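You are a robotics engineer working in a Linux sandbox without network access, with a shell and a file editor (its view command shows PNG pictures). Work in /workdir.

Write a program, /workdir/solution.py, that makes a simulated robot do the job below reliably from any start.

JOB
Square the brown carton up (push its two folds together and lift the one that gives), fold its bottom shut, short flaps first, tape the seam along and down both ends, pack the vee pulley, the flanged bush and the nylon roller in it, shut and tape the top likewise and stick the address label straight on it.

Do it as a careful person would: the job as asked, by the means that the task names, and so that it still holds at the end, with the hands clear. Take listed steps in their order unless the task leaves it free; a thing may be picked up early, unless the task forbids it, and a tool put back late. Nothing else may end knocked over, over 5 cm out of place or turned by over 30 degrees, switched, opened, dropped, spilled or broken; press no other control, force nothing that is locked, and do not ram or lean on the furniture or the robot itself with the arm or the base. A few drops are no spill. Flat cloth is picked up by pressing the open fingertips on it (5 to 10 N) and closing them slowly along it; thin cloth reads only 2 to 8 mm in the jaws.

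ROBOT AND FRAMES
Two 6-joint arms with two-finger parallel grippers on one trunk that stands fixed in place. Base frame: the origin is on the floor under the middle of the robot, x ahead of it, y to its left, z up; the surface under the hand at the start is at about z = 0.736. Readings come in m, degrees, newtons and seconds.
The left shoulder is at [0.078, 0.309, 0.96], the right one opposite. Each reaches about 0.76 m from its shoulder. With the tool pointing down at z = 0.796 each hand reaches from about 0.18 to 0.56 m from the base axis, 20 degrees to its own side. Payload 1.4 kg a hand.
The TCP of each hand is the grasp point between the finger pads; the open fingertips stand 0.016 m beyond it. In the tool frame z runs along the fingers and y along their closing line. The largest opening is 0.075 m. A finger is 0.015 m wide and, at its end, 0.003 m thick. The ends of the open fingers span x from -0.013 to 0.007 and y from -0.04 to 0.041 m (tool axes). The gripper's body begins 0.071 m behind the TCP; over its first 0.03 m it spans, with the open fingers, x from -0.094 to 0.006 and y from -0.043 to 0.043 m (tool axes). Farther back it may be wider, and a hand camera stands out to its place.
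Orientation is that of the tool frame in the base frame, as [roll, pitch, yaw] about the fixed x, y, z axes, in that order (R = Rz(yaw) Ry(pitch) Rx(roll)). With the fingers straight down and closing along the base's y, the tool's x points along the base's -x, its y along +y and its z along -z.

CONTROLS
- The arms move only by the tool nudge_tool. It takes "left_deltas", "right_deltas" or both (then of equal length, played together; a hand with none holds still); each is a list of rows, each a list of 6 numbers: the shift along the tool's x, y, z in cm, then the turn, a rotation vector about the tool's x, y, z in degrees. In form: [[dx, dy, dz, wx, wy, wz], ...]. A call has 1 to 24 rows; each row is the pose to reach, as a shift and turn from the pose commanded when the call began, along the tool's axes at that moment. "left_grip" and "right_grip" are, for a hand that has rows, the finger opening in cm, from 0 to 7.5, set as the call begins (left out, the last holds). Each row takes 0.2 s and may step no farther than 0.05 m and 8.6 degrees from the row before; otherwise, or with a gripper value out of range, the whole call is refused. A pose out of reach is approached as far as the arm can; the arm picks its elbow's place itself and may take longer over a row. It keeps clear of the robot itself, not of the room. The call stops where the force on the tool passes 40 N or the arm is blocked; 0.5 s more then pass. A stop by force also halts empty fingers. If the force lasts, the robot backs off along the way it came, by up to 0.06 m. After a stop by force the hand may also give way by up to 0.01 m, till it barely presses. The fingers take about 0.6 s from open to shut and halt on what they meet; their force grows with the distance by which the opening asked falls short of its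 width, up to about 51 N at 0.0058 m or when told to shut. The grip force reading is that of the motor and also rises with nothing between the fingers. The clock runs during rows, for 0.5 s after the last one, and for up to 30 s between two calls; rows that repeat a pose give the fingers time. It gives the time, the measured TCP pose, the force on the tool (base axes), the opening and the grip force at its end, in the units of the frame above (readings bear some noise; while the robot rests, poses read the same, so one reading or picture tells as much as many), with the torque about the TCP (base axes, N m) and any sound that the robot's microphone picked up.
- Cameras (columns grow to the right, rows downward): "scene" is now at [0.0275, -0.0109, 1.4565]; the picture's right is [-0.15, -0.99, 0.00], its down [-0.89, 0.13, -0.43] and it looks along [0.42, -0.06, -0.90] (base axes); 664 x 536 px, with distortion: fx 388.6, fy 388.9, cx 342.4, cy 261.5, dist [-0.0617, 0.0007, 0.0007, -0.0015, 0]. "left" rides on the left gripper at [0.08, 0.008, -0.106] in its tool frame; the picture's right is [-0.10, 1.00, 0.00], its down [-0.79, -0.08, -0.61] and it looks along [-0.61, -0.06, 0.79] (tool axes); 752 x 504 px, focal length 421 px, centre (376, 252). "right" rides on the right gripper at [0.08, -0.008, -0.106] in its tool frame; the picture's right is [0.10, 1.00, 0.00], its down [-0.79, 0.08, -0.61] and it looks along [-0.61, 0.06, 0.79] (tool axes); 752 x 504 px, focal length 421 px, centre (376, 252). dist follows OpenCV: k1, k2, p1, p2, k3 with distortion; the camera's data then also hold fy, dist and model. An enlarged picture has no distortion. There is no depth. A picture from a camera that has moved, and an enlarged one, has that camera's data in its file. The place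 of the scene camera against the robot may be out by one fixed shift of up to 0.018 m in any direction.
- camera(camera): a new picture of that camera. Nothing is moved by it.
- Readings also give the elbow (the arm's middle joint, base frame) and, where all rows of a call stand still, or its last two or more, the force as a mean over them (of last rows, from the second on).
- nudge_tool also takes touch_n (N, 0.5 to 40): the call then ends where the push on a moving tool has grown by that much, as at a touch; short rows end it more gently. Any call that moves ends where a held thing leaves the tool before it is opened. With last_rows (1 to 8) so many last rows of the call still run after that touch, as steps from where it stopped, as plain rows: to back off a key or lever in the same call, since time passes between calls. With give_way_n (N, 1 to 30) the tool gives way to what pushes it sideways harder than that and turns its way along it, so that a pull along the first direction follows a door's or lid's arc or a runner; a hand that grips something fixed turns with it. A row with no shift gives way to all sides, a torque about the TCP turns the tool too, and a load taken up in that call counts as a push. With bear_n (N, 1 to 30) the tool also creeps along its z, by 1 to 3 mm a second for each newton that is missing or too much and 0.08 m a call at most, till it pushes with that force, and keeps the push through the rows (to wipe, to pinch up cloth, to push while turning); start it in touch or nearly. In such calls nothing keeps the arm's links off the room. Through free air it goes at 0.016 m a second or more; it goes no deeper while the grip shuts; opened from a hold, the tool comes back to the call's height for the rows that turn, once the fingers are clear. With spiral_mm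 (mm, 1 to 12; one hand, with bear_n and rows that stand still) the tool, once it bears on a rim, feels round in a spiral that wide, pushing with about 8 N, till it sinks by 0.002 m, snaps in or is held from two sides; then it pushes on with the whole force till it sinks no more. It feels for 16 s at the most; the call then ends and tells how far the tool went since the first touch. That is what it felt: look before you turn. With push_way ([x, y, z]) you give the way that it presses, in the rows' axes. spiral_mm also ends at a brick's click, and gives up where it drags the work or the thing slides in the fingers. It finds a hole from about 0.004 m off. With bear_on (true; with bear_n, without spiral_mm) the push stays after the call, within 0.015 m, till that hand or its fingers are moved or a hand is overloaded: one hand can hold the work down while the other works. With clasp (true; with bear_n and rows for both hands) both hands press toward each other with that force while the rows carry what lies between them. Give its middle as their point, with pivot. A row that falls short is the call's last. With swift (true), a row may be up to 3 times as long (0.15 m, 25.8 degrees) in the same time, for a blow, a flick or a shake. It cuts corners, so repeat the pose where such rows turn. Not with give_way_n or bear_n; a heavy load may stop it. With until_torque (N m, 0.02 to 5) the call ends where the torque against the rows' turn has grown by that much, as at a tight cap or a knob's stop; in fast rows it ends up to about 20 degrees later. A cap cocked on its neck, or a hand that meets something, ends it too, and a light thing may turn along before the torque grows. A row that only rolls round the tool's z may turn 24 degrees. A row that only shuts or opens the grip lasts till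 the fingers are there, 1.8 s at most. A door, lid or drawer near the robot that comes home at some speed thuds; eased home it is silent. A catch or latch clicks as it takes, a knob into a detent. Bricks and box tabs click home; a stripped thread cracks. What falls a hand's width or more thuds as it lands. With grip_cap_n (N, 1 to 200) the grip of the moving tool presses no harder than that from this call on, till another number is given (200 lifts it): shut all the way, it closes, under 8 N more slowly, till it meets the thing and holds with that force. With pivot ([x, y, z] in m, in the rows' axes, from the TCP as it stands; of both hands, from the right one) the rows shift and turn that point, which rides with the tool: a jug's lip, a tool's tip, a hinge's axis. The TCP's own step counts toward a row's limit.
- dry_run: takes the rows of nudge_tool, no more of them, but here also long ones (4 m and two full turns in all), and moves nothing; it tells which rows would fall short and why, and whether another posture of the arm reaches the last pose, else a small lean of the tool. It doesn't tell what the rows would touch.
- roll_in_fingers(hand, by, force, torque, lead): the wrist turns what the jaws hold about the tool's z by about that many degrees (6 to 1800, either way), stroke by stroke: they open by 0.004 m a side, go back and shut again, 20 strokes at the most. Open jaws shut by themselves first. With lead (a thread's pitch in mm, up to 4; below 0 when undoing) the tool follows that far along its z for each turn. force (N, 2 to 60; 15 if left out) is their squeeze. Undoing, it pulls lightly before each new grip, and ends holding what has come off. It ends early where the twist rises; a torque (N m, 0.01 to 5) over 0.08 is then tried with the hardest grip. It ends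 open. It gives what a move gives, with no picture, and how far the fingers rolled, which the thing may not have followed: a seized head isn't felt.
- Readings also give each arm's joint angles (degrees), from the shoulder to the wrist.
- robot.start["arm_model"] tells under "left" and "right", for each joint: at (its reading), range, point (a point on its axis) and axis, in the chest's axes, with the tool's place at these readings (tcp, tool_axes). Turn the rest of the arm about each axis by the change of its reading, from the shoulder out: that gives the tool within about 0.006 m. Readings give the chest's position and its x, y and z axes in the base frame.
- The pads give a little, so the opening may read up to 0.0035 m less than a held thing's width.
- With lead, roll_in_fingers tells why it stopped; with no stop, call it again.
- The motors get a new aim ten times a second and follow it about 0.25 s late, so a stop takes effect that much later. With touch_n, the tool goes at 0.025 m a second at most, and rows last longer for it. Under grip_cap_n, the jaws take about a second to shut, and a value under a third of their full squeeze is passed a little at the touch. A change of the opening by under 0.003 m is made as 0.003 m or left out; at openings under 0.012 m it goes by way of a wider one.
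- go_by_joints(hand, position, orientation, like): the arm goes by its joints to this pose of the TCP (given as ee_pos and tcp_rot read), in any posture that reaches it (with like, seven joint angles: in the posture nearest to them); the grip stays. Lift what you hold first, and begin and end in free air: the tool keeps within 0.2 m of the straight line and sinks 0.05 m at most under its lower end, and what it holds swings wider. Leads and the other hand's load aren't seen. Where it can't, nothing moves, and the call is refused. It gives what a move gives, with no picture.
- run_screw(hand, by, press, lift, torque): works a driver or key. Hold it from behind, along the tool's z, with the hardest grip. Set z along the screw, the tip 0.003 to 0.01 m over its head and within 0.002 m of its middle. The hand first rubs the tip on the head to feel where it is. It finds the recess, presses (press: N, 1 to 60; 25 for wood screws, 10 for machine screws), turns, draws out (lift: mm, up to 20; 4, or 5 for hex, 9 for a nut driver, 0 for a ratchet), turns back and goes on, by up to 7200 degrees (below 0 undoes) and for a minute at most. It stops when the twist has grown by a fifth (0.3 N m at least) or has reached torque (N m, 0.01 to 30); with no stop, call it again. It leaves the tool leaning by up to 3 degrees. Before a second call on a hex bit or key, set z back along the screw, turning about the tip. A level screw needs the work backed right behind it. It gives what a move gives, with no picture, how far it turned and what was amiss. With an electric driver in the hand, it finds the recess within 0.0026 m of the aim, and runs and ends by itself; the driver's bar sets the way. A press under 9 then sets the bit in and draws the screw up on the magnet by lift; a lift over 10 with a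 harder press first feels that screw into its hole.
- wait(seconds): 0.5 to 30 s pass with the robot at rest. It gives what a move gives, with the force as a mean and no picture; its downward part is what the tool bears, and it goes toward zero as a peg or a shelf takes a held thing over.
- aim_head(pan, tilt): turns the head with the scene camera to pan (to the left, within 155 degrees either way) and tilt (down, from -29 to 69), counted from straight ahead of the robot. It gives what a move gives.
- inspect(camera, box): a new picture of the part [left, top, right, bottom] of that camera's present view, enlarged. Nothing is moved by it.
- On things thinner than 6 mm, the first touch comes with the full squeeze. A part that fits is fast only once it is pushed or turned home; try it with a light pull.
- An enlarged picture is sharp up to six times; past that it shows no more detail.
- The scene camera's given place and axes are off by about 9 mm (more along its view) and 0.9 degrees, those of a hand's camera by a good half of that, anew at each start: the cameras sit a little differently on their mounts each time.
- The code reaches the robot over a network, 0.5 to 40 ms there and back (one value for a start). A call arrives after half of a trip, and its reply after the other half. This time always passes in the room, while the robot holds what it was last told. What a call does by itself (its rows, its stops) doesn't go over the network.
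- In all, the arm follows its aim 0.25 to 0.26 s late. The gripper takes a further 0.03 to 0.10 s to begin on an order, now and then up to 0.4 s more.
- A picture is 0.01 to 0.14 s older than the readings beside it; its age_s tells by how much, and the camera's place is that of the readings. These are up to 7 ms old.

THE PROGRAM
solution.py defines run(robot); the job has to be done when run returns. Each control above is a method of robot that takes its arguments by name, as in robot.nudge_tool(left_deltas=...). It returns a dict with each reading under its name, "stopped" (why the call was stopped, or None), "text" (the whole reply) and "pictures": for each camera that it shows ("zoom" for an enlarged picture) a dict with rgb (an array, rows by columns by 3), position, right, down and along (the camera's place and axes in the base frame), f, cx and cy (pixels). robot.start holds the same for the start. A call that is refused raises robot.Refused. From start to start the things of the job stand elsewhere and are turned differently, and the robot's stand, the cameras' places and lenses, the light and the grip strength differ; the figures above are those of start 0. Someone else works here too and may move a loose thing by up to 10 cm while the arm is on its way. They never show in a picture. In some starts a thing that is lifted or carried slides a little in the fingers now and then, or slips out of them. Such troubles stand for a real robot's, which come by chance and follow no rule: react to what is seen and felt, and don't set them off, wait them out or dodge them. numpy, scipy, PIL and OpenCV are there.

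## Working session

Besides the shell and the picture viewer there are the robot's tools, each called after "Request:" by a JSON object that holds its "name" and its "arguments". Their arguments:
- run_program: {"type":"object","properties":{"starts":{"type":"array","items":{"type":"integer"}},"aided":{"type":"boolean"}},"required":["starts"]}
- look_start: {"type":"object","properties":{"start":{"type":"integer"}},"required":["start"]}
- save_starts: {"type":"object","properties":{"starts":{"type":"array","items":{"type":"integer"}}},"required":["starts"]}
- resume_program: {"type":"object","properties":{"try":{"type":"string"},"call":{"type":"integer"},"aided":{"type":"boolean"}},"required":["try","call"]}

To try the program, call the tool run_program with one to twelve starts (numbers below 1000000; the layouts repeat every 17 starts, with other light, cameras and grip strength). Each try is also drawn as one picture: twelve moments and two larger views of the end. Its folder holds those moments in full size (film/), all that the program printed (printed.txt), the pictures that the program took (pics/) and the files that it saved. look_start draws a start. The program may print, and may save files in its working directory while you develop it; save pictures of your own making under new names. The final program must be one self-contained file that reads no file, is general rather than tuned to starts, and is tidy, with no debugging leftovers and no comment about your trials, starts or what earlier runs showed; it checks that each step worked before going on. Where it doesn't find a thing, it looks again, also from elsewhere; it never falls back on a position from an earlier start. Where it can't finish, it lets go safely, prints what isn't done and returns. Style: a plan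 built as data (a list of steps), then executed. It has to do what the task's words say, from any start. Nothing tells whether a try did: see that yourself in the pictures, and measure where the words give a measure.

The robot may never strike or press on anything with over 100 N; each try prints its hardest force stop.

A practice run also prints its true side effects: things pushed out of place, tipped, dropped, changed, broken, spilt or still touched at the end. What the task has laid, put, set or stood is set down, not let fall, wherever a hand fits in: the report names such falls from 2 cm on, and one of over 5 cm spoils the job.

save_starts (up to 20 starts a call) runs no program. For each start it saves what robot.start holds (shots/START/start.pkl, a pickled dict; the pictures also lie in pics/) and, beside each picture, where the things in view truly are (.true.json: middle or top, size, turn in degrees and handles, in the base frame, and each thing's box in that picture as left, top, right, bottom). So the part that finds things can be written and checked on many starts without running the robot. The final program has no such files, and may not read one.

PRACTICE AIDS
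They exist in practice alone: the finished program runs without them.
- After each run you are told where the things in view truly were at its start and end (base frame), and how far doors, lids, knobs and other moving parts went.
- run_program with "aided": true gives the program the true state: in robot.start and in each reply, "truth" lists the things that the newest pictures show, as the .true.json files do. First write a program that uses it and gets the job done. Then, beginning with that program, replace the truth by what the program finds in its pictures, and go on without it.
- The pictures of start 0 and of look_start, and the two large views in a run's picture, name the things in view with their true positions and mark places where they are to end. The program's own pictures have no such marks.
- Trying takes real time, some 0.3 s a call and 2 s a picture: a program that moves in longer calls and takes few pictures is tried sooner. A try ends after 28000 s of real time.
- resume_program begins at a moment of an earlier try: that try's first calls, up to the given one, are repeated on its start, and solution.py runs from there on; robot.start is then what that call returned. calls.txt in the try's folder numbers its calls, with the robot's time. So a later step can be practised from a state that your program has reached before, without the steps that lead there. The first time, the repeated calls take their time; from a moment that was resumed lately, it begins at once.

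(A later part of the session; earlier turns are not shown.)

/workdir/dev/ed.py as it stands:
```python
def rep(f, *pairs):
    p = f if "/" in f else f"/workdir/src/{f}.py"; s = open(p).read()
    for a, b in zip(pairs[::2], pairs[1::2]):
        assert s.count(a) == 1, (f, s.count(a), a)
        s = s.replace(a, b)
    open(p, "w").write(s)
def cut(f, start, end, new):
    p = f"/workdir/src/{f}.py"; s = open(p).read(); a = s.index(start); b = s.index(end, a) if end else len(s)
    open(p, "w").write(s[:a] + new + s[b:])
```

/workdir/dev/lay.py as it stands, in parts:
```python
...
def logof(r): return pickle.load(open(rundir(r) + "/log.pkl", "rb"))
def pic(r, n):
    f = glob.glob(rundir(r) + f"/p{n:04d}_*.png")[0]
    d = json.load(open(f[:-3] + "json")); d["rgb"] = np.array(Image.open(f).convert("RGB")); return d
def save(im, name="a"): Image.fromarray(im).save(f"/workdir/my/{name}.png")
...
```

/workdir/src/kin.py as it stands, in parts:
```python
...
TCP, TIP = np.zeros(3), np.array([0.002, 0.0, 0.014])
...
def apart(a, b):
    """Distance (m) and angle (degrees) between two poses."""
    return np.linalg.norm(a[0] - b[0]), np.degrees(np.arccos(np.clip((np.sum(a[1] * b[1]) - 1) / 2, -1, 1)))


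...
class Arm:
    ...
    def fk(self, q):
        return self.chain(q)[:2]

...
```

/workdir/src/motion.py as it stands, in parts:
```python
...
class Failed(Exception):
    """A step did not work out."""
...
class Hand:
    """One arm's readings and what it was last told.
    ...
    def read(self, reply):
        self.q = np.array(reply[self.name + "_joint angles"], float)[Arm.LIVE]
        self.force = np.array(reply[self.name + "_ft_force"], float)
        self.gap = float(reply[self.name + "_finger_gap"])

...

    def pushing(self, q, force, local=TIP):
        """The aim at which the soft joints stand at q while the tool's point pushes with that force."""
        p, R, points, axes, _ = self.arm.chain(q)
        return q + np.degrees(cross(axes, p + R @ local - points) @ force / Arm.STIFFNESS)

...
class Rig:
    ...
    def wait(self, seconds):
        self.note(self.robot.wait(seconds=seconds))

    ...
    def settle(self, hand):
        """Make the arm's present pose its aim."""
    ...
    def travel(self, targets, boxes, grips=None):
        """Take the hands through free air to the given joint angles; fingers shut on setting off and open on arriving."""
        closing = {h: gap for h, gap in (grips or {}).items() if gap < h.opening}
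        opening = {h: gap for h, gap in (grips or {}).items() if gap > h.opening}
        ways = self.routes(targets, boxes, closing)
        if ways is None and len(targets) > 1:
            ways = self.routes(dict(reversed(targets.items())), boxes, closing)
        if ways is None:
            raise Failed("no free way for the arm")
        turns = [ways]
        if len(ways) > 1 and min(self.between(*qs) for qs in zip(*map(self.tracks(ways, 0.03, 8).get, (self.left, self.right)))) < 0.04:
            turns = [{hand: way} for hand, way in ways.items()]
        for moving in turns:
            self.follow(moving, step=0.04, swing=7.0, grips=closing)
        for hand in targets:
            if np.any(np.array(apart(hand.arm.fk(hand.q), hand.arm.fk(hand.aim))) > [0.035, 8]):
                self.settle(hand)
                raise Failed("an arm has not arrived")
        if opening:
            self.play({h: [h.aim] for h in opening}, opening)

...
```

```bash
cd /workdir; cut -c1-230 runs/072_start10/say.txt | tail -n +8; python3 - <<'EOF'
exec(open('dev/lay.py').read())
for r,ns in (('72',(520,521,522,523)),('71',(521,522,523,524,529,532,535,538))):
  for n,name,kw,x in logof(r):
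    if n in ns: print(r,n,name,len(kw.get('right_deltas',[])),x.get('right_joint angles'),x.get('right_ee_pos'),x.get('right_ft_force'))
EOF
sed -n 95,387p src/kin.py
```

```text
519 gun taken gap 21.8 roller [ 361 -172  -59] true-FK [-1 -2 -2] [ 0.444 -0.059  0.799] az=-39 nz=0 th=91 [90 90 89 90] slip [9 5 5]
523 at failure [ 0.444 -0.059  0.799] az=-39 nz=0 th=91 [90 90 89 90] gaps 40 22 lag [-56  -3 -62] [ 3  3 16]
524 FAILED an arm has not arrived <- tape_seam run_gun approach travel
532 gun laid gap 21.8 roller [ 370 -178  -71] true-FK [-1  0  0] [ 0.443 -0.058  0.799] az=-39 nz=0 th=91 [53 88 52 88] slip [11  4  2]
72 520 nudge_tool 8 [-35.6, 43.3, 0.0, 61.5, 73.8, 90.6, 96.4] [0.4618, -0.5361, 0.9072] [-2.7, 1.5, -5.7]
72 521 nudge_tool 24 [-8.3, 36.3, 0.0, 98.6, -39.2, 42.6, 20.6] [0.6357, -0.2491, 0.9837] [-1.1, -0.6, -3.7]
72 522 nudge_tool 3 [-3.7, 36.4, 0.0, 103.7, -55.7, 35.0, 15.9] [0.6106, -0.1917, 0.9961] [0.8, -0.3, -4.3]
72 523 go_by_joints 0 [-3.7, 36.7, 0.0, 104.3, -52.4, 35.0, 15.6] [0.6076, -0.1918, 0.9812] [-0.2, 0.1, -3.4]
71 521 nudge_tool 24 [-8.1, 36.2, 0.0, 98.8, -39.4, 42.5, 20.8] [0.6347, -0.2475, 0.9837] [-2.5, -0.5, -4.1]
71 522 nudge_tool 3 [-3.6, 36.3, 0.0, 103.8, -56.6, 35.0, 16.3] [0.6103, -0.1908, 0.9993] [3.8, -0.7, -5.1]
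71 523 nudge_tool 24 [0.1, 23.0, 0.0, 110.7, -48.0, 37.2, 17.1] [0.5687, -0.1588, 1.0472] [4.0, 0.1, -4.7]
71 524 nudge_tool 14 [6.4, 13.3, 0.0, 123.6, -49.3, 42.9, 14.1] [0.5157, -0.1189, 1.0442] [2.9, -0.6, 3.3]
71 529 nudge_tool 7 [48.0, -13.4, 0.0, 148.0, -49.3, 84.3, -23.9] [0.3412, 0.011, 1.0675] [1.6, 1.8, -0.8]
71 532 nudge_tool 5 [81.8, 8.9, 0.0, 147.9, -69.8, 119.2, -47.9] [0.2277, 0.0975, 1.0006] [0.8, -0.3, -1.9]
71 535 nudge_tool 3 [80.1, 16.7, 0.0, 150.4, -79.8, 118.0, -51.9] [0.2379, 0.0899, 0.9699] [-7.5, 4.8, -2.6]
71 538 nudge_tool 2 [73.1, 8.1, 0.0, 153.5, -75.4, 110.9, -40.4] [0.262, 0.0697, 0.9893] [-1.8, 2.8, -2.3]
        gaps = self.gaps(points)
        near = gaps.argmin(axis=1)
        local = np.einsum("pi,pij->pj", points - self.centre[near], self.axes[near])
        over = np.abs(local) - self.half[near]
        outside = np.linalg.norm(np.maximum(over, 0), axis=1, keepdims=True)
        way = np.where(outside > 0, np.maximum(over, 0) / np.maximum(outside, 1e-9), np.eye(3)[over.argmax(axis=1)])
        return gaps.min(axis=1), np.einsum("pij,pj->pi", self.axes[near], way * np.sign(local))


def box(centre, axes, half, radius=0.0):
    return centre, axes, half, radius


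def ball(centre, radius):
    return centre, np.eye(3), np.zeros(3), radius


def block(low, high):
    return box(np.add(low, high) / 2, np.eye(3), np.subtract(high, low) / 2)


def corners(centre, axes, half, radius=0.0):
    return centre + (CUBE * np.add(half, radius)) @ axes.T


def drum(foot, radius, height):
    """Points round both ends of an upright cylinder."""
    return foot + np.vstack([radius * RING, radius * RING + height * UP])


# ---------------------------------------------------------------- the arm


class Arm:
    """Kinematics and shape of one arm, from the model that the robot gives."""

    LIVE = [0, 1, 3, 4, 5, 6]
    STRETCHED = 20
    UPRIGHT = np.array([0.0, 0, 90, 90, 90, 0])
    LEVERS = np.array([1.0, 1, 0.9, 0.5, 0.5, 0.3])
    FRICTION = np.array([0.2, 0.6, 0.4, 0.5, 0.45, 0.4])
    STIFFNESS = np.array([80.0, 80, 80, 10, 10, 10])

    def __init__(self, model, chest):
        self.at, self.range, point, axis = (np.array(model[key], float)[self.LIVE] for key in ("at", "range", "point", "axis"))
        self.range[2, 0] = self.STRETCHED
        tool = Rot.from_matrix(np.array(model["tool_axes"]).T).as_matrix()
        self._set(np.array(model["tcp"]) + chest, tool, point + chest, np.array([unit(a) for a in axis]))
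        self._set(*self.chain(self.UPRIGHT)[:4])
        self.at = self.UPRIGHT

    def _set(self, tcp, tool, point, axis):
        self.tcp, self.tool, self.point, self.axis = tcp, tool, point, axis
        self.K = np.array([[[0, -z, y], [z, 0, -x], [-y, x, 0]] for x, y, z in axis])
        self.KK = self.K @ self.K

    def bent(self, offsets, tilts):
        """This arm with its joints' zeros and axes off by so many degrees."""
        arm = copy.copy(self)
        arm.at = self.at - offsets
        arm._set(self.tcp, self.tool, self.point, np.array([unit(a) for a in self.axis + np.radians(tilts)]))
        return arm

    def chain(self, q):
        """Tool place and axes, the joints' points and axes, and how each link has turned."""
        a = np.radians(np.asarray(q) - self.at)[:, None, None]
        steps = np.eye(3) + np.sin(a) * self.K + (1 - np.cos(a)) * self.KK
        R, t = np.eye(3), np.zeros(3)
        points, axes, turns = np.empty((6, 3)), np.empty((6, 3)), np.empty((6, 3, 3))
        for i in range(6):
            points[i], axes[i] = R @ self.point[i] + t, R @ self.axis[i]
            turns[i] = R = R @ steps[i]
            t = points[i] - R @ self.point[i]
        return R @ self.tcp + t, R @ self.tool, points, axes, turns

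    def fk(self, q):
        return self.chain(q)[:2]

    def jac(self, q):
        p, R, points, axes, _ = self.chain(q)
        return p, R, np.vstack([cross(axes, p - points).T, axes.T])

    def ik(self, p, R, q, margin=1.5):
        """Joint angles near q for a tool pose, and what they miss it by (m)."""
        lo, hi = self.range[:, 0] + margin, self.range[:, 1] - margin
        q = np.clip(q, lo, hi)
        for _ in range(40):
            p0, R0, J = self.jac(q)
            e = np.r_[p - p0, 0.1 * rotvec(R @ R0.T)]
            miss = np.linalg.norm(e)
            if miss < 1e-5:
                break
            J[3:] *= 0.1
            pull = J.T @ e
            J[:, ((q <= lo) & (pull < 0)) | ((q >= hi) & (pull > 0))] = 0
            step = np.degrees(np.linalg.solve(J.T @ J + (1e-6 + 0.05 * miss ** 2) * np.eye(6), J.T @ e))
            new = np.clip(q + step * min(1, 20 / max(np.abs(step).max(), 1e-9)), lo, hi)
            if np.abs(new - q).max() < 1e-3:
                break
            q = new
        return q, miss

    def shape(self, gap, load=(), tips=True):
        """Balls that cover the arm and its load: the link of each, its place on the link, its radius."""
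        finger = [(0.0, 0.002, 0.010, 0.005), (-0.004, 0.003, -0.006, 0.008)] if tips else []
        finger += [(-0.022, 0.002, -0.016, 0.009), (-0.004, 0.008, -0.028, 0.012), (-0.04, 0.006, -0.034, 0.012),
                   (-0.006, 0.023, -0.052, 0.013), (-0.04, 0.023, -0.052, 0.013), (-0.078, 0.006, -0.056, 0.013)]
        tool = [(x, s * (gap / 2 + y), z, r) for x, y, z, r in finger for s in (1, -1)]
        tool += [(x, y, -0.072, 0.016) for x in (-0.009, -0.044, -0.079) for y in (-0.03, 0, 0.03)]
        tool += [(-0.044, 0, z, 0.033) for z in (-0.105, -0.135, -0.166)]
        tool += [(0.088, 0, -0.114, 0.019), (0.055, 0, -0.117, 0.01), (0.02, 0, -0.12, 0.01)] + list(load)
        balls = [(5, self.tcp + self.tool @ b[:3], b[3]) for b in tool]
        shoulder, elbow, wrist = self.point[1:4]
        balls += [(3, wrist + [x, 0, -0.074], 0.036) for x in (0.035, 0.07)] + [(3, wrist, 0.046)]
        balls += [(2, wrist - [x, 0, 0], r) for x, r in ((0.05, 0.036), (0.1, 0.036), (0.15, 0.042), (0.2, 0.055), (0.245, 0.07))]
        balls += [(1, shoulder + (elbow - shoulder) * t, r) for t, r in ((0.5, 0.05), (0.75, 0.055), (1.0, 0.065))]
        link, place, radius = (np.array(part) for part in zip(*balls))
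        return link, place - self.point[link], radius

    def cover(self, chain, shape):
        link, place, _ = shape
        return chain[2][link] + np.einsum("bij,bj->bi", chain[4][link], place)

    def sweep(self, Q, shape):
        return np.array([self.cover(self.chain(q), shape) for q in Q])


class Router:
    """Finds a way through free air between two postures, on a road map of random postures."""

    def __init__(self, arm, shape, boxes, start, end, margin):
        self.arm, self.shape, self.obstacles = arm, shape, Obstacles(boxes)
        self.start, self.end, self.margin = start, end, margin
        self.anchors = arm.sweep([start, end], shape)
        self.slack = self.obstacles.gaps(self.anchors) - shape[2][:, None] - 0.002

    def free(self, Q):
        """Which postures keep the margin; near the two ends, less of it is asked."""
        centres = self.arm.sweep(Q, self.shape)
        need = self.margin
        for anchor, slack in zip(self.anchors, self.slack):
            need = np.minimum(need, slack + 0.2 * np.linalg.norm(centres - anchor, axis=2, keepdims=True))
        return (self.obstacles.gaps(centres) - self.shape[2][:, None] >= need).all(axis=(1, 2))

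    def postures(self, random, count):
        lo, hi = (self.arm.range + Planner.JOINT_ROOM[:, None] * [1, -1]).T
        near = []
        for q in (self.start, self.end):
            p, R = self.arm.fk(q)
            near += [self.arm.ik(p + far * way, R, q, 6)[0] for far in (0.05, 0.12) for way in (UP, -R[:, 2])]
        line = self.start + random.random((count, 1)) * (self.end - self.start)
        line += random.random((count, 1)) ** 2 * (Arm.UPRIGHT - line) * [0, 1, 0.7, 0.3, 0.5, 0]
        Q = np.vstack([near, np.clip(line + random.normal(size=(count, 6)) * 25 * random.random((count, 1)), lo, hi)])
        return np.vstack([self.start, self.end, Q[self.free(Q)]])

    def joined(self, a, b):
        return self.free(np.linspace(a, b, 3 + int(np.linalg.norm((a - b) * Arm.LEVERS) / 2.5))[1:-1]).all()

    def solve(self):
        if self.joined(self.start, self.end):
            return [self.end]
        Q = self.postures(np.random.default_rng(0), 120)
        cost, checked = np.linalg.norm((Q[:, None] - Q) * Arm.LEVERS, axis=2) + 3, set()
        for _ in range(400):
            before, path = dijkstra(cost, indices=1, return_predecessors=True)[1], [0]
            if before[0] < 0:
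                break
            while path[-1] != 1:
                path.append(before[path[-1]])
            for a, b in zip(path, path[1:]):
                if (a, b) not in checked and not self.joined(Q[a], Q[b]):
                    cost[a, b] = cost[b, a] = np.inf
                    break
                checked.add((a, b))
            else:
                return list(Q[path[1:]])
        return None


class Goal:
    """A wish for one moment of a motion.

    The tool's point `local` is to lie at `point`. Each entry of `along` and
    `across` is (tool vector, room vector, weight in mm a degree): the two are
    to be parallel, or square to each other. The point pushes with `force`.
    """

    def __init__(self, point, along=(), across=(), local=TIP, weight=3.0, force=(0, 0, 0)):
        self.point, self.along, self.across = point, list(along), list(across)
        self.local, self.weight, self.force = np.asarray(local, float), weight, np.asarray(force, float)


def oriented(R, weight):
    """Entries of Goal.along that ask for the tool axes R."""
    return [(axis, R @ axis, weight * 0.7) for axis in np.eye(3)]


class Planner:
    """Finds joint angles for a list of goals by least squares."""

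    MARGIN = 0.008
    JOINT_ROOM = np.array([6, 6, 8, 7, 9, 5])

    def __init__(self, arm, shape, goals, boxes, smooth=0.03, margin=MARGIN):
        self.arm, self.shape, self.goals, self.smooth, self.margin = arm, shape, goals, smooth, margin
        self.obstacles = Obstacles(boxes)

    def terms(self, q, goal):
        """Misses (mm) at one goal, and how they change with each joint (per degree)."""
        chain = p, R, points, axes, _ = self.arm.chain(q)
        mm, at = np.radians(1000), p + R @ goal.local
        misses, rows = [1000 * goal.weight * (at - goal.point)], [mm * goal.weight * cross(axes, at - points).T]
        for own, way, weight in goal.along:
            misses.append(np.degrees(weight) * (R @ own - way))
            rows.append(weight * cross(axes, R @ own).T)
        for own, way, weight in goal.across:
            misses.append([np.degrees(weight) * (R @ own) @ way])
            rows.append([weight * cross(axes, R @ own) @ way])
        centres = self.arm.cover(chain, self.shape)
        dist, away = self.obstacles.distance(centres)
        depth = self.shape[2] + self.margin - dist
        hit = depth > 0
        if hit.any():
            moves = np.einsum("bji,bi->bj", cross(axes, centres[hit, None] - points), away[hit])
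            misses.append(1500 * depth[hit])
            rows.append(-1.5 * mm * moves * (np.arange(6) <= self.shape[0][hit, None]))
        beyond = q - np.clip(q, self.arm.range[:, 0] + self.JOINT_ROOM, self.arm.range[:, 1] - self.JOINT_ROOM)
        return np.concatenate(misses + [4 * beyond]), np.vstack(rows + [4 * np.diag(beyond != 0)])

    def system(self, Q, which):
        n = len(Q)
        D = np.kron(np.diff(np.eye(n), axis=0), np.eye(6)) * self.smooth
        H = D.T @ D
        g = H @ Q.ravel()
        cost = g @ Q.ravel()
        for i, k in enumerate(which):
            r, J = self.terms(Q[i], self.goals[k])
            H[6 * i:6 * i + 6, 6 * i:6 * i + 6] += J.T @ J
            g[6 * i:6 * i + 6] += J.T @ r
            cost += r @ r
        return cost, H, g

    def refine(self, Q, which=None, rounds=60):
        which = range(len(Q)) if which is None else which
        Q, damping = np.array(Q, float), 0.3
        cost, H, g = self.system(Q, which)
        for _ in range(rounds):
            step = np.linalg.solve(H + damping * np.eye(len(g)), -g).reshape(Q.shape)
            trial = np.clip(Q + step, self.arm.range[:, 0] + 2, self.arm.range[:, 1] - 2)
            got = self.system(trial, which)
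            if got[0] < cost:
                done = cost - got[0] < 1e-4 * cost + 1e-3 and damping < 0.01
                Q, (cost, H, g), damping = trial, got, damping / 4
                if done:
                    break
            else:
                damping = damping * 6 + 1e-4
                if damping > 1e4:
                    break
        return Q, cost

    def solve(self, seed=None):
        """Best joint angles for all goals, from the seed or else from several postures that face the middle goal."""
        n = len(self.goals)
        if seed is None:
            first = n // 2
            facing = azimuth(self.goals[first].point - self.arm.point[0]) * self.arm.axis[0][2]
            seeds = [[facing, 20, 110, 10, 90, roll] for roll in (0, 80, -80)]
        else:
            first, seeds = 0, [seed]
        tried, best = [], None
        for q in seeds:
            Q = np.zeros((n, 6))
            Q[first] = self.refine([q], [first])[0][0]
            if any(np.abs(Q[first] - other).max() < 5 for other in tried):
                continue
            tried.append(Q[first].copy())
            for k in list(range(first + 1, n)) + list(range(first - 1, -1, -1)):
                Q[k] = self.refine([Q[k - 1 if k > first else k + 1]], [k], 15)[0][0]
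            got = self.refine(Q)
            if best is None or got[1] < best[1]:
                best = got
        return best

    def faults(self, Q):
        """At each goal: the miss of its point and the deepest reach into an obstacle (m), and the miss of its attitude (degrees)."""
        faults = []
        for q, goal in zip(Q, self.goals):
            chain = p, R, *_ = self.arm.chain(q)
            depth = (self.shape[2] - self.obstacles.distance(self.arm.cover(chain, self.shape))[0]).max()
            askew = np.degrees(np.arccos(min([1] + [R @ own @ way for own, way, _ in goal.along])))
            faults.append([np.linalg.norm(p + R @ goal.local - goal.point), depth, askew])
        return np.transpose(faults)
```

```bash
cd /workdir; python3 - <<'EOF'
exec(open('dev/ed.py').read())
rep('motion','''        for hand in targets:
            if np.any(np.array(apart(hand.arm.fk(hand.q), hand.arm.fk(hand.aim))) > [0.035, 8]):
                self.settle(hand)
                raise Failed("an arm has not arrived")
''','''        if any(hand.lags() for hand in targets):
            self.wait(1)
        for hand in filter(Hand.lags, targets):
            self.settle(hand)
            raise Failed("an arm has not arrived")
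''','''    def pushing(self, q, force, local=TIP):''','''    def lags(self):
        return np.any(np.array(apart(self.arm.fk(self.pushing(self.q, *self.burden)), self.arm.fk(self.aim))) > [0.035, 9])

    def pushing(self, q, force, local=TIP):''')
EOF
python3 dev/build.py 68_10:21 +t_tape +t_a
```

```text
resume 068_start10 call 501
```

Request:
{"name": "resume_program", "arguments": {"try": "068_start10", "call": 501, "aided": true}}

```text
start 10: the program ran to its end; ended at 1144 s after 66 calls; force stops 0; side effects: none; picture: runs/073_start10/film.png
truly, at the start (base frame, m): brown carton middle [0.444, -0.143, 0.751], turned -64.0 degrees; vee pulley middle [0.631, -0.001, 0.763], turned 40.0 degrees; brown carton inside top [0.406, -0.161, 0.827], turned -64.0 degrees; flanged bush middle [0.31, 0.046, 0.764], turned 29.0 degrees; nylon roller middle [0.485, 0.077, 0.765], turned -112.0 degrees; address label middle [0.642, 0.157, 0.824], turned -117.0 degrees; brown carton left bottom flap middle [0.356, -0.151, 0.757], turned to 0.0 degrees (shut 90.0, open 0.0); brown carton front bottom flap middle [0.366, -0.18, 0.751], turned to 0.0 degrees (shut 90.0, open 0.0); brown carton left wall middle [0.431, -0.115, 0.757], turned to 2.0 degrees (shut 90.0, open 0.0); brown carton back bottom flap middle [0.431, -0.315, 0.76], turned to 0.0 degrees (shut 90.0, open 0.0); brown carton back wall middle [0.509, -0.277, 0.76], turned to 178.0 degrees (shut 90.0, open 0.0); top nut middle [0.416, 0.556, 0.756], turned 91.0 degrees; brown carton left top flap middle [0.505, -0.079, 0.757], turned to 0.0 degrees (shut 90.0, open 0.0); brown carton front top flap middle [0.521, -0.105, 0.751], turned to 0.0 degrees (shut 90.0, open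 0.0); die spring middle [0.522, 0.518, 0.774], turned -89.0 degrees; brown carton back top flap middle [0.587, -0.24, 0.76], turned to 0.0 degrees (shut 90.0, open 0.0)
truly, at the end (base frame, m): brown carton middle [0.445, -0.169, 0.799], turned 134.0 degrees; address label middle [0.642, 0.157, 0.824], turned -117.0 degrees; top nut middle [0.416, 0.556, 0.756], turned 91.0 degrees; die spring middle [0.522, 0.518, 0.774], turned -89.0 degrees; red tape gun middle [0.496, -0.496, 0.778], turned 46.0 degrees; backing plate middle [0.509, 0.638, 0.759], turned -92.0 degrees; headed punch middle [0.611, 0.586, 0.786], turned -89.0 degrees; strip guide middle [0.388, 0.71, 0.754], turned -83.0 degrees; headed punch middle [0.609, 0.636, 0.786], turned -89.0 degrees; punch block middle [0.61, 0.611, 0.763], turned -89.0 degrees
truly, parts that move: brown carton left bottom flap turns from 90 (shut) to 0 (open) degrees: 0 at the start, 0 to 89.7 on the way, 89.7 at the end; brown carton front bottom flap turns from 90 (shut) to 0 (open) degrees: 0 at the start, 0 to 90 on the way, 90 at the end; brown carton left wall turns from 90 (shut) to 0 (open) degrees: 2 at the start, 2 to 88.8 on the way, 88.8 at the end; brown carton back bottom flap turns from 90 (shut) to 0 (open) degrees: 0 at the start, 0 to 90 on the way, 90 at the end; brown carton back wall turns from 90 (shut) to 0 (open) degrees: 178 at the start, 91.1 to 178 on the way, 91.2 at the end; brown carton left top flap turns from 90 (shut) to 0 (open) degrees: 0 at the start, 0 to 90 on the way, 89.1 at the end; brown carton front top flap turns from 90 (shut) to 0 (open) degrees: 0 at the start, 0 to 90.3 on the way, 77.5 at the end; brown carton back top flap turns from 90 (shut) to 0 (open) degrees: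 0 at the start, 0 to 90.3 on the way, 53.1 at the end
Could not tape the top: the tape does not run all the way.
```

```bash
cd /workdir; cut -c1-70 runs/073_start10/say.txt | tail -n +9
```

```text
524 gun 9 gap 21.8 roller [47 -4  8] true-FK [-6 28  6] [ 0.444 -0.059
524    pitch -12.8 F [3.6 2.  0.5] {'yaw': 104.0, 'tilt': 100}
529 gun 11 gap 21.8 roller [-63   0  11] true-FK [-6 20  4] [ 0.444 -0
529    pitch 22.3 F [0.5 1.9 0.3] {'yaw': -12.0, 'tilt': 99}
530 gun 12 gap 21.8 roller [-116   -4   -5] true-FK [-6 18  2] [ 0.444
530    pitch 41.6 F [ 0.1 -0.3 -0.2] {'yaw': -22.0, 'tilt': 96}
531 gun 13 gap 21.8 roller [-139   -3   -4] true-FK [-5 17  1] [ 0.444
531    pitch 52.6 F [ 2.8 -2.  -3.1] {'yaw': -25.0, 'tilt': 94}
532 gun 14 gap 21.8 roller [-134   -6  -24] true-FK [-3 17  3] [ 0.444
532    pitch 60.4 F [ 2.2 -0.2 -2.4] {'yaw': -27.0, 'tilt': 93}
533 gun 15 gap 21.8 roller [-116  -11  -24] true-FK [-7 18  1] [ 0.444
533    pitch 62.0 F [-5.9  0.3 -7.1] {'yaw': -28.0, 'tilt': 92}
534 gun 16 gap 21.8 roller [-116   -6  -35] true-FK [-8 19  2] [ 0.444
534    pitch 57.7 F [-5.4  1.  -5.1] {'yaw': -27.0, 'tilt': 93}
535 gun 17 gap 21.8 roller [-116   -6  -54] true-FK [-8 18  3] [ 0.444
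535    pitch 51.3 F [-3.9  1.5 -4.5] {'yaw': -27.0, 'tilt': 93}
536 gun 18 gap 21.8 roller [-114   -6  -56] true-FK [-9 19  3] [ 0.444
536    pitch 46.7 F [-5.5  2.2 -6.5] {'yaw': -25.0, 'tilt': 95}
537 gun 19 gap 21.8 roller [-115   -5  -55] true-FK [-9 19  3] [ 0.444
537    pitch 43.3 F [-4.   0.9 -6.5] {'yaw': -24.0, 'tilt': 96}
538 gun 20 gap 21.8 roller [-115   -5  -54] true-FK [-9 18  3] [ 0.444
538    pitch 39.6 F [-5.6  0.7 -3.2] {'yaw': -23.0, 'tilt': 96}
539 gun 21 gap 21.8 roller [-115   -4  -53] true-FK [-10  18   3] [ 0.
539    pitch 35.7 F [-4.2  1.2 -5.1] {'yaw': -21.0, 'tilt': 97}
540 gun 22 gap 21.8 roller [-116    0  -49] true-FK [-11  18   3] [ 0.
540    pitch 29.6 F [-6.2  3.  -4.6] {'yaw': -17.0, 'tilt': 99}
541 gun 23 gap 21.8 roller [-119    4  -46] true-FK [-11  18   4] [ 0.
541    pitch 21.4 F [-4.8  2.1 -3.2] {'yaw': -8.0, 'tilt': 100}
549 gun laid gap 21.8 roller [ 374 -176  -33] true-FK [-41  45 -23] [ 
554 see carton a=0.88 s=0.99 [ 0.49  -0.12   0.802] az=-46 nz=0 th=92 
556 tape [ 0.01 -0.02 -0.03 -0.07 -0.07 -0.13 -0.11 -0.04 -0.04 -0.03]
558 tape [-0.01  0.    0.   -0.  ] [0.32 0.32 0.32 0.31 0.32 0.32 0.32
561 tape [-0.02  0.   -0.   -0.01] [0.29 0.29 0.29 0.29 0.29 0.29 0.29
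562 at failure None gaps 0 75 lag [ 2  0 -5] [ 1 -1  0]
563 FAILED the tape does not run all the way <- tape_seam
```

```bash
cd /workdir; cut -c1-200 runs/073_start10/say.txt | head -n 10;  cut -c1-200 runs/072_start10/say.txt | sed -n 7,8p; python3 - <<'EOF'
exec(open('dev/lay.py').read())
for r in ('71','72','73'):
  for n,name,kw,x in logof(r):
    if 514<=n<=521:
        g=[t for t in x.get('truth',[]) if t['name']=='red tape gun']
        print(r,n,name,len(kw.get('right_deltas',[])),x.get('right_joint angles'),x.get('right_ee_pos'),x.get('right_finger_gap'),g and (g[0]['centre'],g[0]['yaw'],g[0].get('tilt')))
EOF
cat runs/073_start10/calls.txt | sed -n 510,524p | cut -c1-200; ls runs/073_start10/pics | tail -50 | head -20
```

```text
501 == 21 tape the top t=1016
503 see gun a=0.77 s=0.97 [ 0.477 -0.494  0.752] 46 err [-10  -4] -0.9
505 front down [ 0.444 -0.059  0.799] az=-39 nz=0 th=91 [90 90 38 90] gaps 30 0 lag [ 1 -2  0] [-15 -32 -37]
508 both down [ 0.444 -0.059  0.799] az=-39 nz=0 th=91 [90 90 88 90] gaps 40 0 lag [-25  -8 -36] [-15 -33 -37]
510 shut [ 0.444 -0.059  0.799] az=-39 nz=0 th=91 [90 90 88 90] gaps 40 0 lag [-56  -3 -62] [ 0 -2  1]
512 see carton a=0.98 s=0.70 [ 0.433 -0.062  0.802] az=-39 nz=0 th=92 [90 90 90 90] err [-11  -3   3] -0.1 th 0 fl [0 0 2 0]
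514 see gun a=0.77 s=0.97 [ 0.477 -0.494  0.752] 46 err [-10  -4] -1.1
519 gun taken gap 21.8 roller [ 361 -171  -61] true-FK [-1 -1 -2] [ 0.444 -0.059  0.799] az=-39 nz=0 th=91 [90 90 88 90] slip [9 5 5]
524 gun 9 gap 21.8 roller [47 -4  8] true-FK [-6 28  6] [ 0.444 -0.059  0.799] az=-39 nz=0 th=91 [90 90 90 90] slip [-4  0 37]
524    pitch -12.8 F [3.6 2.  0.5] {'yaw': 104.0, 'tilt': 100}
514 see gun a=0.77 s=0.97 [ 0.477 -0.494  0.752] 46 err [-10  -4] -1.1
519 gun taken gap 21.8 roller [ 361 -172  -59] true-FK [-1 -2 -2] [ 0.444 -0.059  0.799] az=-39 nz=0 th=91 [90 90 89 90] slip [9 5 5]
71 514 inspect 0 None None None ([0.487, -0.49, 0.778], 47.0, 0)
71 515 nudge_tool 13 [-36.0, 44.4, 0.0, 73.1, 59.1, 91.1, 96.0] [0.4628, -0.5431, 0.8483] 0.0 ([0.487, -0.49, 0.778], 47.0, 0)
71 516 nudge_tool 1 [-36.0, 44.9, 0.0, 72.1, 59.9, 91.1, 95.9] [0.4639, -0.5432, 0.8486] 0.0746 ([0.487, -0.49, 0.778], 47.0, 0)
71 517 nudge_tool 6 [-35.7, 50.7, 0.0, 79.3, 46.6, 91.1, 96.1] [0.4649, -0.5411, 0.7752] 0.0746 ([0.487, -0.49, 0.778], 47.0, 0)
71 518 nudge_tool 1 [-35.7, 50.7, 0.0, 80.1, 45.7, 91.1, 96.4] [0.4641, -0.5403, 0.7723] 0.0218 ([0.486, -0.488, 0.778], 46.0, 0)
71 519 nudge_tool 3 [-35.6, 49.6, 0.0, 79.0, 49.2, 90.7, 96.8] [0.4617, -0.5364, 0.7843] 0.0218 ([0.483, -0.485, 0.788], 45.0, 1)
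71 520 nudge_tool 8 [-35.5, 43.3, 0.0, 61.2, 73.9, 90.6, 97.0] [0.4627, -0.5363, 0.9076] 0.0218 ([0.485, -0.486, 0.911], 45.0, 2)
71 521 nudge_tool 24 [-8.1, 36.2, 0.0, 98.8, -39.4, 42.5, 20.8] [0.6347, -0.2475, 0.9837] 0.0218 ([0.627, -0.253, 0.922], 142.0, 83)
72 514 inspect 0 None None None ([0.487, -0.49, 0.778], 47.0, 0)
72 515 nudge_tool 13 [-36.0, 44.7, 0.0, 72.3, 59.9, 91.1, 95.8] [0.4626, -0.5429, 0.849] 0.0 ([0.487, -0.49, 0.778], 47.0, 0)
72 516 nudge_tool 1 [-36.0, 45.2, 0.0, 71.6, 60.2, 91.1, 95.7] [0.4643, -0.5435, 0.8491] 0.0746 ([0.487, -0.49, 0.778], 47.0, 0)
72 517 nudge_tool 6 [-35.7, 50.7, 0.0, 79.2, 46.6, 91.1, 95.8] [0.4654, -0.541, 0.7754] 0.0746 ([0.487, -0.49, 0.778], 47.0, 0)
72 518 nudge_tool 1 [-35.7, 50.8, 0.0, 79.7, 46.0, 91.1, 95.9] [0.4649, -0.5406, 0.7735] 0.0218 ([0.486, -0.488, 0.778], 46.0, 0)
72 519 nudge_tool 3 [-35.6, 49.5, 0.0, 79.1, 49.1, 90.7, 96.1] [0.4616, -0.5365, 0.7851] 0.0218 ([0.482, -0.485, 0.787], 46.0, 1)
72 520 nudge_tool 8 [-35.6, 43.3, 0.0, 61.5, 73.8, 90.6, 96.4] [0.4618, -0.5361, 0.9072] 0.0218 ([0.484, -0.485, 0.91], 46.0, 2)
72 521 nudge_tool 24 [-8.3, 36.3, 0.0, 98.6, -39.2, 42.6, 20.6] [0.6357, -0.2491, 0.9837] 0.0218 ([0.629, -0.252, 0.922], 142.0, 83)
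73 514 inspect 0 None None None ([0.487, -0.49, 0.778], 47.0, 0)
73 515 nudge_tool 13 [-36.0, 44.7, 0.0, 72.3, 59.7, 91.2, 95.5] [0.4631, -0.5434, 0.8495] 0.0 ([0.487, -0.49, 0.778], 47.0, 0)
73 516 nudge_tool 1 [-36.0, 44.8, 0.0, 72.2, 59.8, 91.2, 95.5] [0.463, -0.5436, 0.8492] 0.0746 ([0.487, -0.49, 0.778], 47.0, 0)
73 517 nudge_tool 6 [-35.6, 50.9, 0.0, 78.9, 46.8, 91.2, 95.7] [0.4655, -0.5409, 0.7754] 0.0746 ([0.487, -0.49, 0.778], 47.0, 0)
73 518 nudge_tool 1 [-35.6, 50.9, 0.0, 79.7, 46.0, 91.2, 95.9] [0.4649, -0.5405, 0.7727] 0.0218 ([0.486, -0.488, 0.778], 46.0, 0)
73 519 nudge_tool 3 [-35.5, 49.7, 0.0, 79.1, 49.1, 90.8, 96.2] [0.4614, -0.5353, 0.7834] 0.0218 ([0.482, -0.484, 0.786], 46.0, 1)
73 520 nudge_tool 8 [-35.5, 43.2, 0.0, 61.9, 73.5, 89.8, 96.6] [0.4629, -0.5336, 0.9065] 0.0218 ([0.484, -0.482, 0.878], 46.0, 10)
73 521 nudge_tool 24 [-8.2, 36.4, 0.0, 98.6, -38.6, 42.5, 20.8] [0.6343, -0.2479, 0.9816] 0.0218 ([0.651, -0.233, 0.916], 122.0, 91)
510 1038.6 s nudge_tool
511 1039.7 s wait
512 1039.7 s inspect
513 1041.0 s wait
514 1041.0 s inspect
515 1044.4 s nudge_tool
516 1045.9 s nudge_tool
517 1047.7 s nudge_tool
518 1048.8 s nudge_tool
519 1049.9 s nudge_tool
520 1052.1 s nudge_tool
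521 1057.5 s nudge_tool
522 1058.7 s nudge_tool
523 1064.0 s nudge_tool
524 1067.3 s nudge_tool
555_zoom.json
555_zoom.png
557_zoom.json
557_zoom.png
566_zoom.json
566_zoom.png
568_zoom.json
568_zoom.png
609_zoom.json
609_zoom.png
611_zoom.json
611_zoom.png
613_zoom.json
613_zoom.png
617_right.json
617_right.png
619_zoom.json
619_zoom.png
622_scene.json
622_scene.png
```

Request:
{"name": "resume_program", "arguments": {"try": "068_start10", "call": 501, "aided": true}}

```text
start 10: the program ran to its end; ended at 1136 s after 57 calls; force stops 0; side effects: none; picture: runs/074_start10/film.png
truly, at the start (base frame, m): brown carton middle [0.444, -0.143, 0.751], turned -64.0 degrees; vee pulley middle [0.631, -0.001, 0.763], turned 40.0 degrees; brown carton inside top [0.406, -0.161, 0.827], turned -64.0 degrees; flanged bush middle [0.31, 0.046, 0.764], turned 29.0 degrees; nylon roller middle [0.485, 0.077, 0.765], turned -112.0 degrees; address label middle [0.642, 0.157, 0.824], turned -117.0 degrees; brown carton left bottom flap middle [0.356, -0.151, 0.757], turned to 0.0 degrees (shut 90.0, open 0.0); brown carton front bottom flap middle [0.366, -0.18, 0.751], turned to 0.0 degrees (shut 90.0, open 0.0); brown carton left wall middle [0.431, -0.115, 0.757], turned to 2.0 degrees (shut 90.0, open 0.0); brown carton back bottom flap middle [0.431, -0.315, 0.76], turned to 0.0 degrees (shut 90.0, open 0.0); brown carton back wall middle [0.509, -0.277, 0.76], turned to 178.0 degrees (shut 90.0, open 0.0); top nut middle [0.416, 0.556, 0.756], turned 91.0 degrees; brown carton left top flap middle [0.505, -0.079, 0.757], turned to 0.0 degrees (shut 90.0, open 0.0); brown carton front top flap middle [0.521, -0.105, 0.751], turned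 to 0.0 degrees (shut 90.0, open 0.0); die spring middle [0.522, 0.518, 0.774], turned -89.0 degrees; brown carton back top flap middle [0.587, -0.24, 0.76], turned to 0.0 degrees (shut 90.0, open 0.0)
truly, at the end (base frame, m): brown carton middle [0.397, -0.119, 0.799], turned 141.0 degrees; address label middle [0.642, 0.157, 0.824], turned -117.0 degrees; top nut middle [0.416, 0.556, 0.756], turned 91.0 degrees; die spring middle [0.522, 0.518, 0.774], turned -89.0 degrees; red tape gun middle [0.479, -0.5, 0.778], turned 47.0 degrees; backing plate middle [0.509, 0.638, 0.759], turned -92.0 degrees; headed punch middle [0.611, 0.586, 0.786], turned -89.0 degrees; strip guide middle [0.388, 0.71, 0.754], turned -83.0 degrees; headed punch middle [0.609, 0.636, 0.786], turned -89.0 degrees; punch block middle [0.61, 0.611, 0.763], turned -89.0 degrees
truly, parts that move: brown carton left bottom flap turns from 90 (shut) to 0 (open) degrees: 0 at the start, 0 to 89.7 on the way, 89.7 at the end; brown carton front bottom flap turns from 90 (shut) to 0 (open) degrees: 0 at the start, 0 to 0 on the way, 0 at the end; brown carton left wall turns from 90 (shut) to 0 (open) degrees: 2 at the start, 2 to 88.8 on the way, 88.8 at the end; brown carton back bottom flap turns from 90 (shut) to 0 (open) degrees: 0 at the start, 0 to 90 on the way, 90 at the end; brown carton back wall turns from 90 (shut) to 0 (open) degrees: 178 at the start, 91.1 to 178 on the way, 91.2 at the end; brown carton left top flap turns from 90 (shut) to 0 (open) degrees: 0 at the start, 0 to 90 on the way, 90 at the end; brown carton front top flap turns from 90 (shut) to 0 (open) degrees: 0 at the start, 0 to 90.3 on the way, 90.3 at the end; brown carton back top flap turns from 90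 (shut) to 0 (open) degrees: 0 at the start, 0 to 89.9 on the way, 89.9 at the end
```

```bash
cd /workdir; cut -c1-70 runs/074_start10/say.txt | tail -n +9
```

```text
523 ! nudge_tool stopped=None {'heard': 'rip, rip'}
524 ! nudge_tool stopped=None {'heard': 'rip, rip, rip'}
524 gun 9 gap 21.8 roller [ 24 -10   8] true-FK [-7 -2  6] [ 0.444 -0.
524    pitch -16.5 F [3.  3.  2.2] {'yaw': 143.0, 'tilt': 90}
528 ! nudge_tool stopped=None {'heard': 'rip, rip, rip'}
529 ! nudge_tool stopped=None {'heard': 'rip, rip'}
529 gun 11 gap 21.8 roller [-64   2  12] true-FK [ -5 -10   3] [ 0.444
529    pitch 22.8 F [0.5 1.9 0.6] {'yaw': -32.0, 'tilt': 92}
530 ! nudge_tool stopped=None {'heard': 'rip, rip'}
530 gun 12 gap 21.8 roller [-118   -6   -6] true-FK [ -4 -12   3] [ 0.
530    pitch 41.4 F [ 0.2  0.8 -0.1] {'yaw': -35.0, 'tilt': 89}
531 gun 13 gap 21.8 roller [-140    0   -3] true-FK [ -2 -13   2] [ 0.
531    pitch 51.9 F [ 1.3 -2.4 -2.9] {'yaw': -35.0, 'tilt': 89}
532 gun 14 gap 21.8 roller [-135   -4  -22] true-FK [ -1 -12   3] [ 0.
532    pitch 59.7 F [ 1.2 -0.4 -2.5] {'yaw': -37.0, 'tilt': 89}
533 gun 15 gap 21.8 roller [-115   -9  -19] true-FK [ -6 -12   3] [ 0.
533    pitch 61.6 F [-6.8  0.3 -4.7] {'yaw': -38.0, 'tilt': 89}
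534 ! nudge_tool stopped=None {'heard': 'rip'}
534 gun 16 gap 21.8 roller [-116   -5  -34] true-FK [ -5 -13   4] [ 0.
534    pitch 56.7 F [-5.5 -0.3 -5. ] {'yaw': -37.0, 'tilt': 89}
535 ! nudge_tool stopped=None {'heard': 'rip, snap, rip'}
535 gun 17 gap 21.8 roller [-115   -5  -54] true-FK [ -7 -12   4] [ 0.
535    pitch 50.7 F [-5.   1.  -5.2] {'yaw': -38.0, 'tilt': 88}
537 ! nudge_tool stopped=None {'heard': 'snap'}
543 gun laid gap 21.8 roller [ 364 -187  -66] true-FK [0 1 0] [ 0.444 
548 see carton a=0.97 s=0.98 [ 0.434 -0.063  0.802] az=-39 nz=0 th=92 
550 tape [0.17 0.25 0.3  0.33 0.36 0.39 0.39 0.39 0.38 0.39] [0.26 0.2
552 tape [0.39 0.38 0.38 0.36] [0.28 0.29 0.29 0.29 0.3  0.66 0.68 0.6
555 tape [0.57 0.58 0.59 0.6 ] [0.3  0.3  0.31 0.31 0.31 0.31 0.93 0.9
556 == 22 put the tape gun back t=1134
```

```bash
cd /workdir; python3 - <<'EOF'
exec(open('dev/lay.py').read())
a=pic('74',552)['rgb']; b=pic('74',555)['rgb']
a=cv2.resize(a[250:500,130:440],None,fx=2.4,fy=2.4,interpolation=cv2.INTER_CUBIC)
W=np.zeros((600,1500,3),np.uint8); W[:600,:744]=a[:600,:744]; W[:504,748:]=b
save((255*(W/255)**0.7).astype(np.uint8))
for n,name,kw,x in logof('74'):
    if n in (535,): print({k:v for k,v in x.items() if k!='truth'})
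EOF
grep -h "snap" runs/0[2-6]*/say.txt runs/0[1-5]*/printed.txt | cut -c1-120 | sort | uniq -c | sort -rn | head -30
```

```text
{'stopped': None, 'clock': 1092.6, 'left_ee_pos': [0.4402, 0.0355, 0.8508], 'left_tcp_rot': [-129.6, 7.2, 146.7], 'left_ft_force': [3.8, -0.3, 13.4], 'left_wrist_torque': [-0.09, 0.08, 0.05], 'left_finger_gap': 0.0, 'left_gripper_force': 38.8, 'left_joint angles': [20.1, 69.1, 0.0, 39.0, 80.7, 39.8, -20.8], 'left_elbow': [0.31, 0.2081, 1.0541], 'right_ee_pos': [0.238, 0.093, 0.9628], 'right_tcp_rot': [-88.1, 40.0, -36.7], 'right_ft_force': [-3.3, 3.9, -5.2], 'right_wrist_torque': [0.41, 0.52, -0.1], 'right_finger_gap': 0.0218, 'right_gripper_force': 51.2, 'right_joint angles': [80.2, 17.9, 0.0, 149.7, -79.3, 118.2, -50.8], 'right_elbow': [0.0769, -0.2, 1.2107], "left joints allow a turn about the tool's z of": [90.0, -140.0], "right joints allow a turn about the tool's z of": [130.0, -40.0], 'chest position': [-0.0001, 0.0001, 0.9601], 'chest axes': [[1.0, 0.0, 0.0001], [0.0, 1.0, 0.0], [-0.0001, 0.0, 1.0]], 'head pan, tilt': [-15.0, 54.9], 'heard': 'rip, snap, rip'}
      1 540 ! nudge_tool stopped=None {'heard': 'rip, snap'}
      1 536 ! nudge_tool stopped=None {'heard': 'snap'}
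      1 527 ! nudge_tool stopped=None {'heard': 'snap, rip, snap'}
      1 524 ! nudge_tool stopped=None {'heard': 'snap'}
      1 514 ! nudge_tool stopped=None {'heard': 'rip, snap, rip, rip'}
      1 337 ! nudge_tool stopped=None {'heard': 'snap'}
      1 323 ! nudge_tool stopped=None {'heard': 'snap'}
      1 318 ! nudge_tool stopped=None {'heard': 'snap'}
      1 302 ! nudge_tool stopped=None {'heard': 'snap'}
      1 295 ! nudge_tool stopped=None {'heard': 'snap'}
      1 294 ! nudge_tool stopped=None {'heard': 'snap'}
      1   [136] nudge_tool stopped=None {'heard': 'snap'}
```

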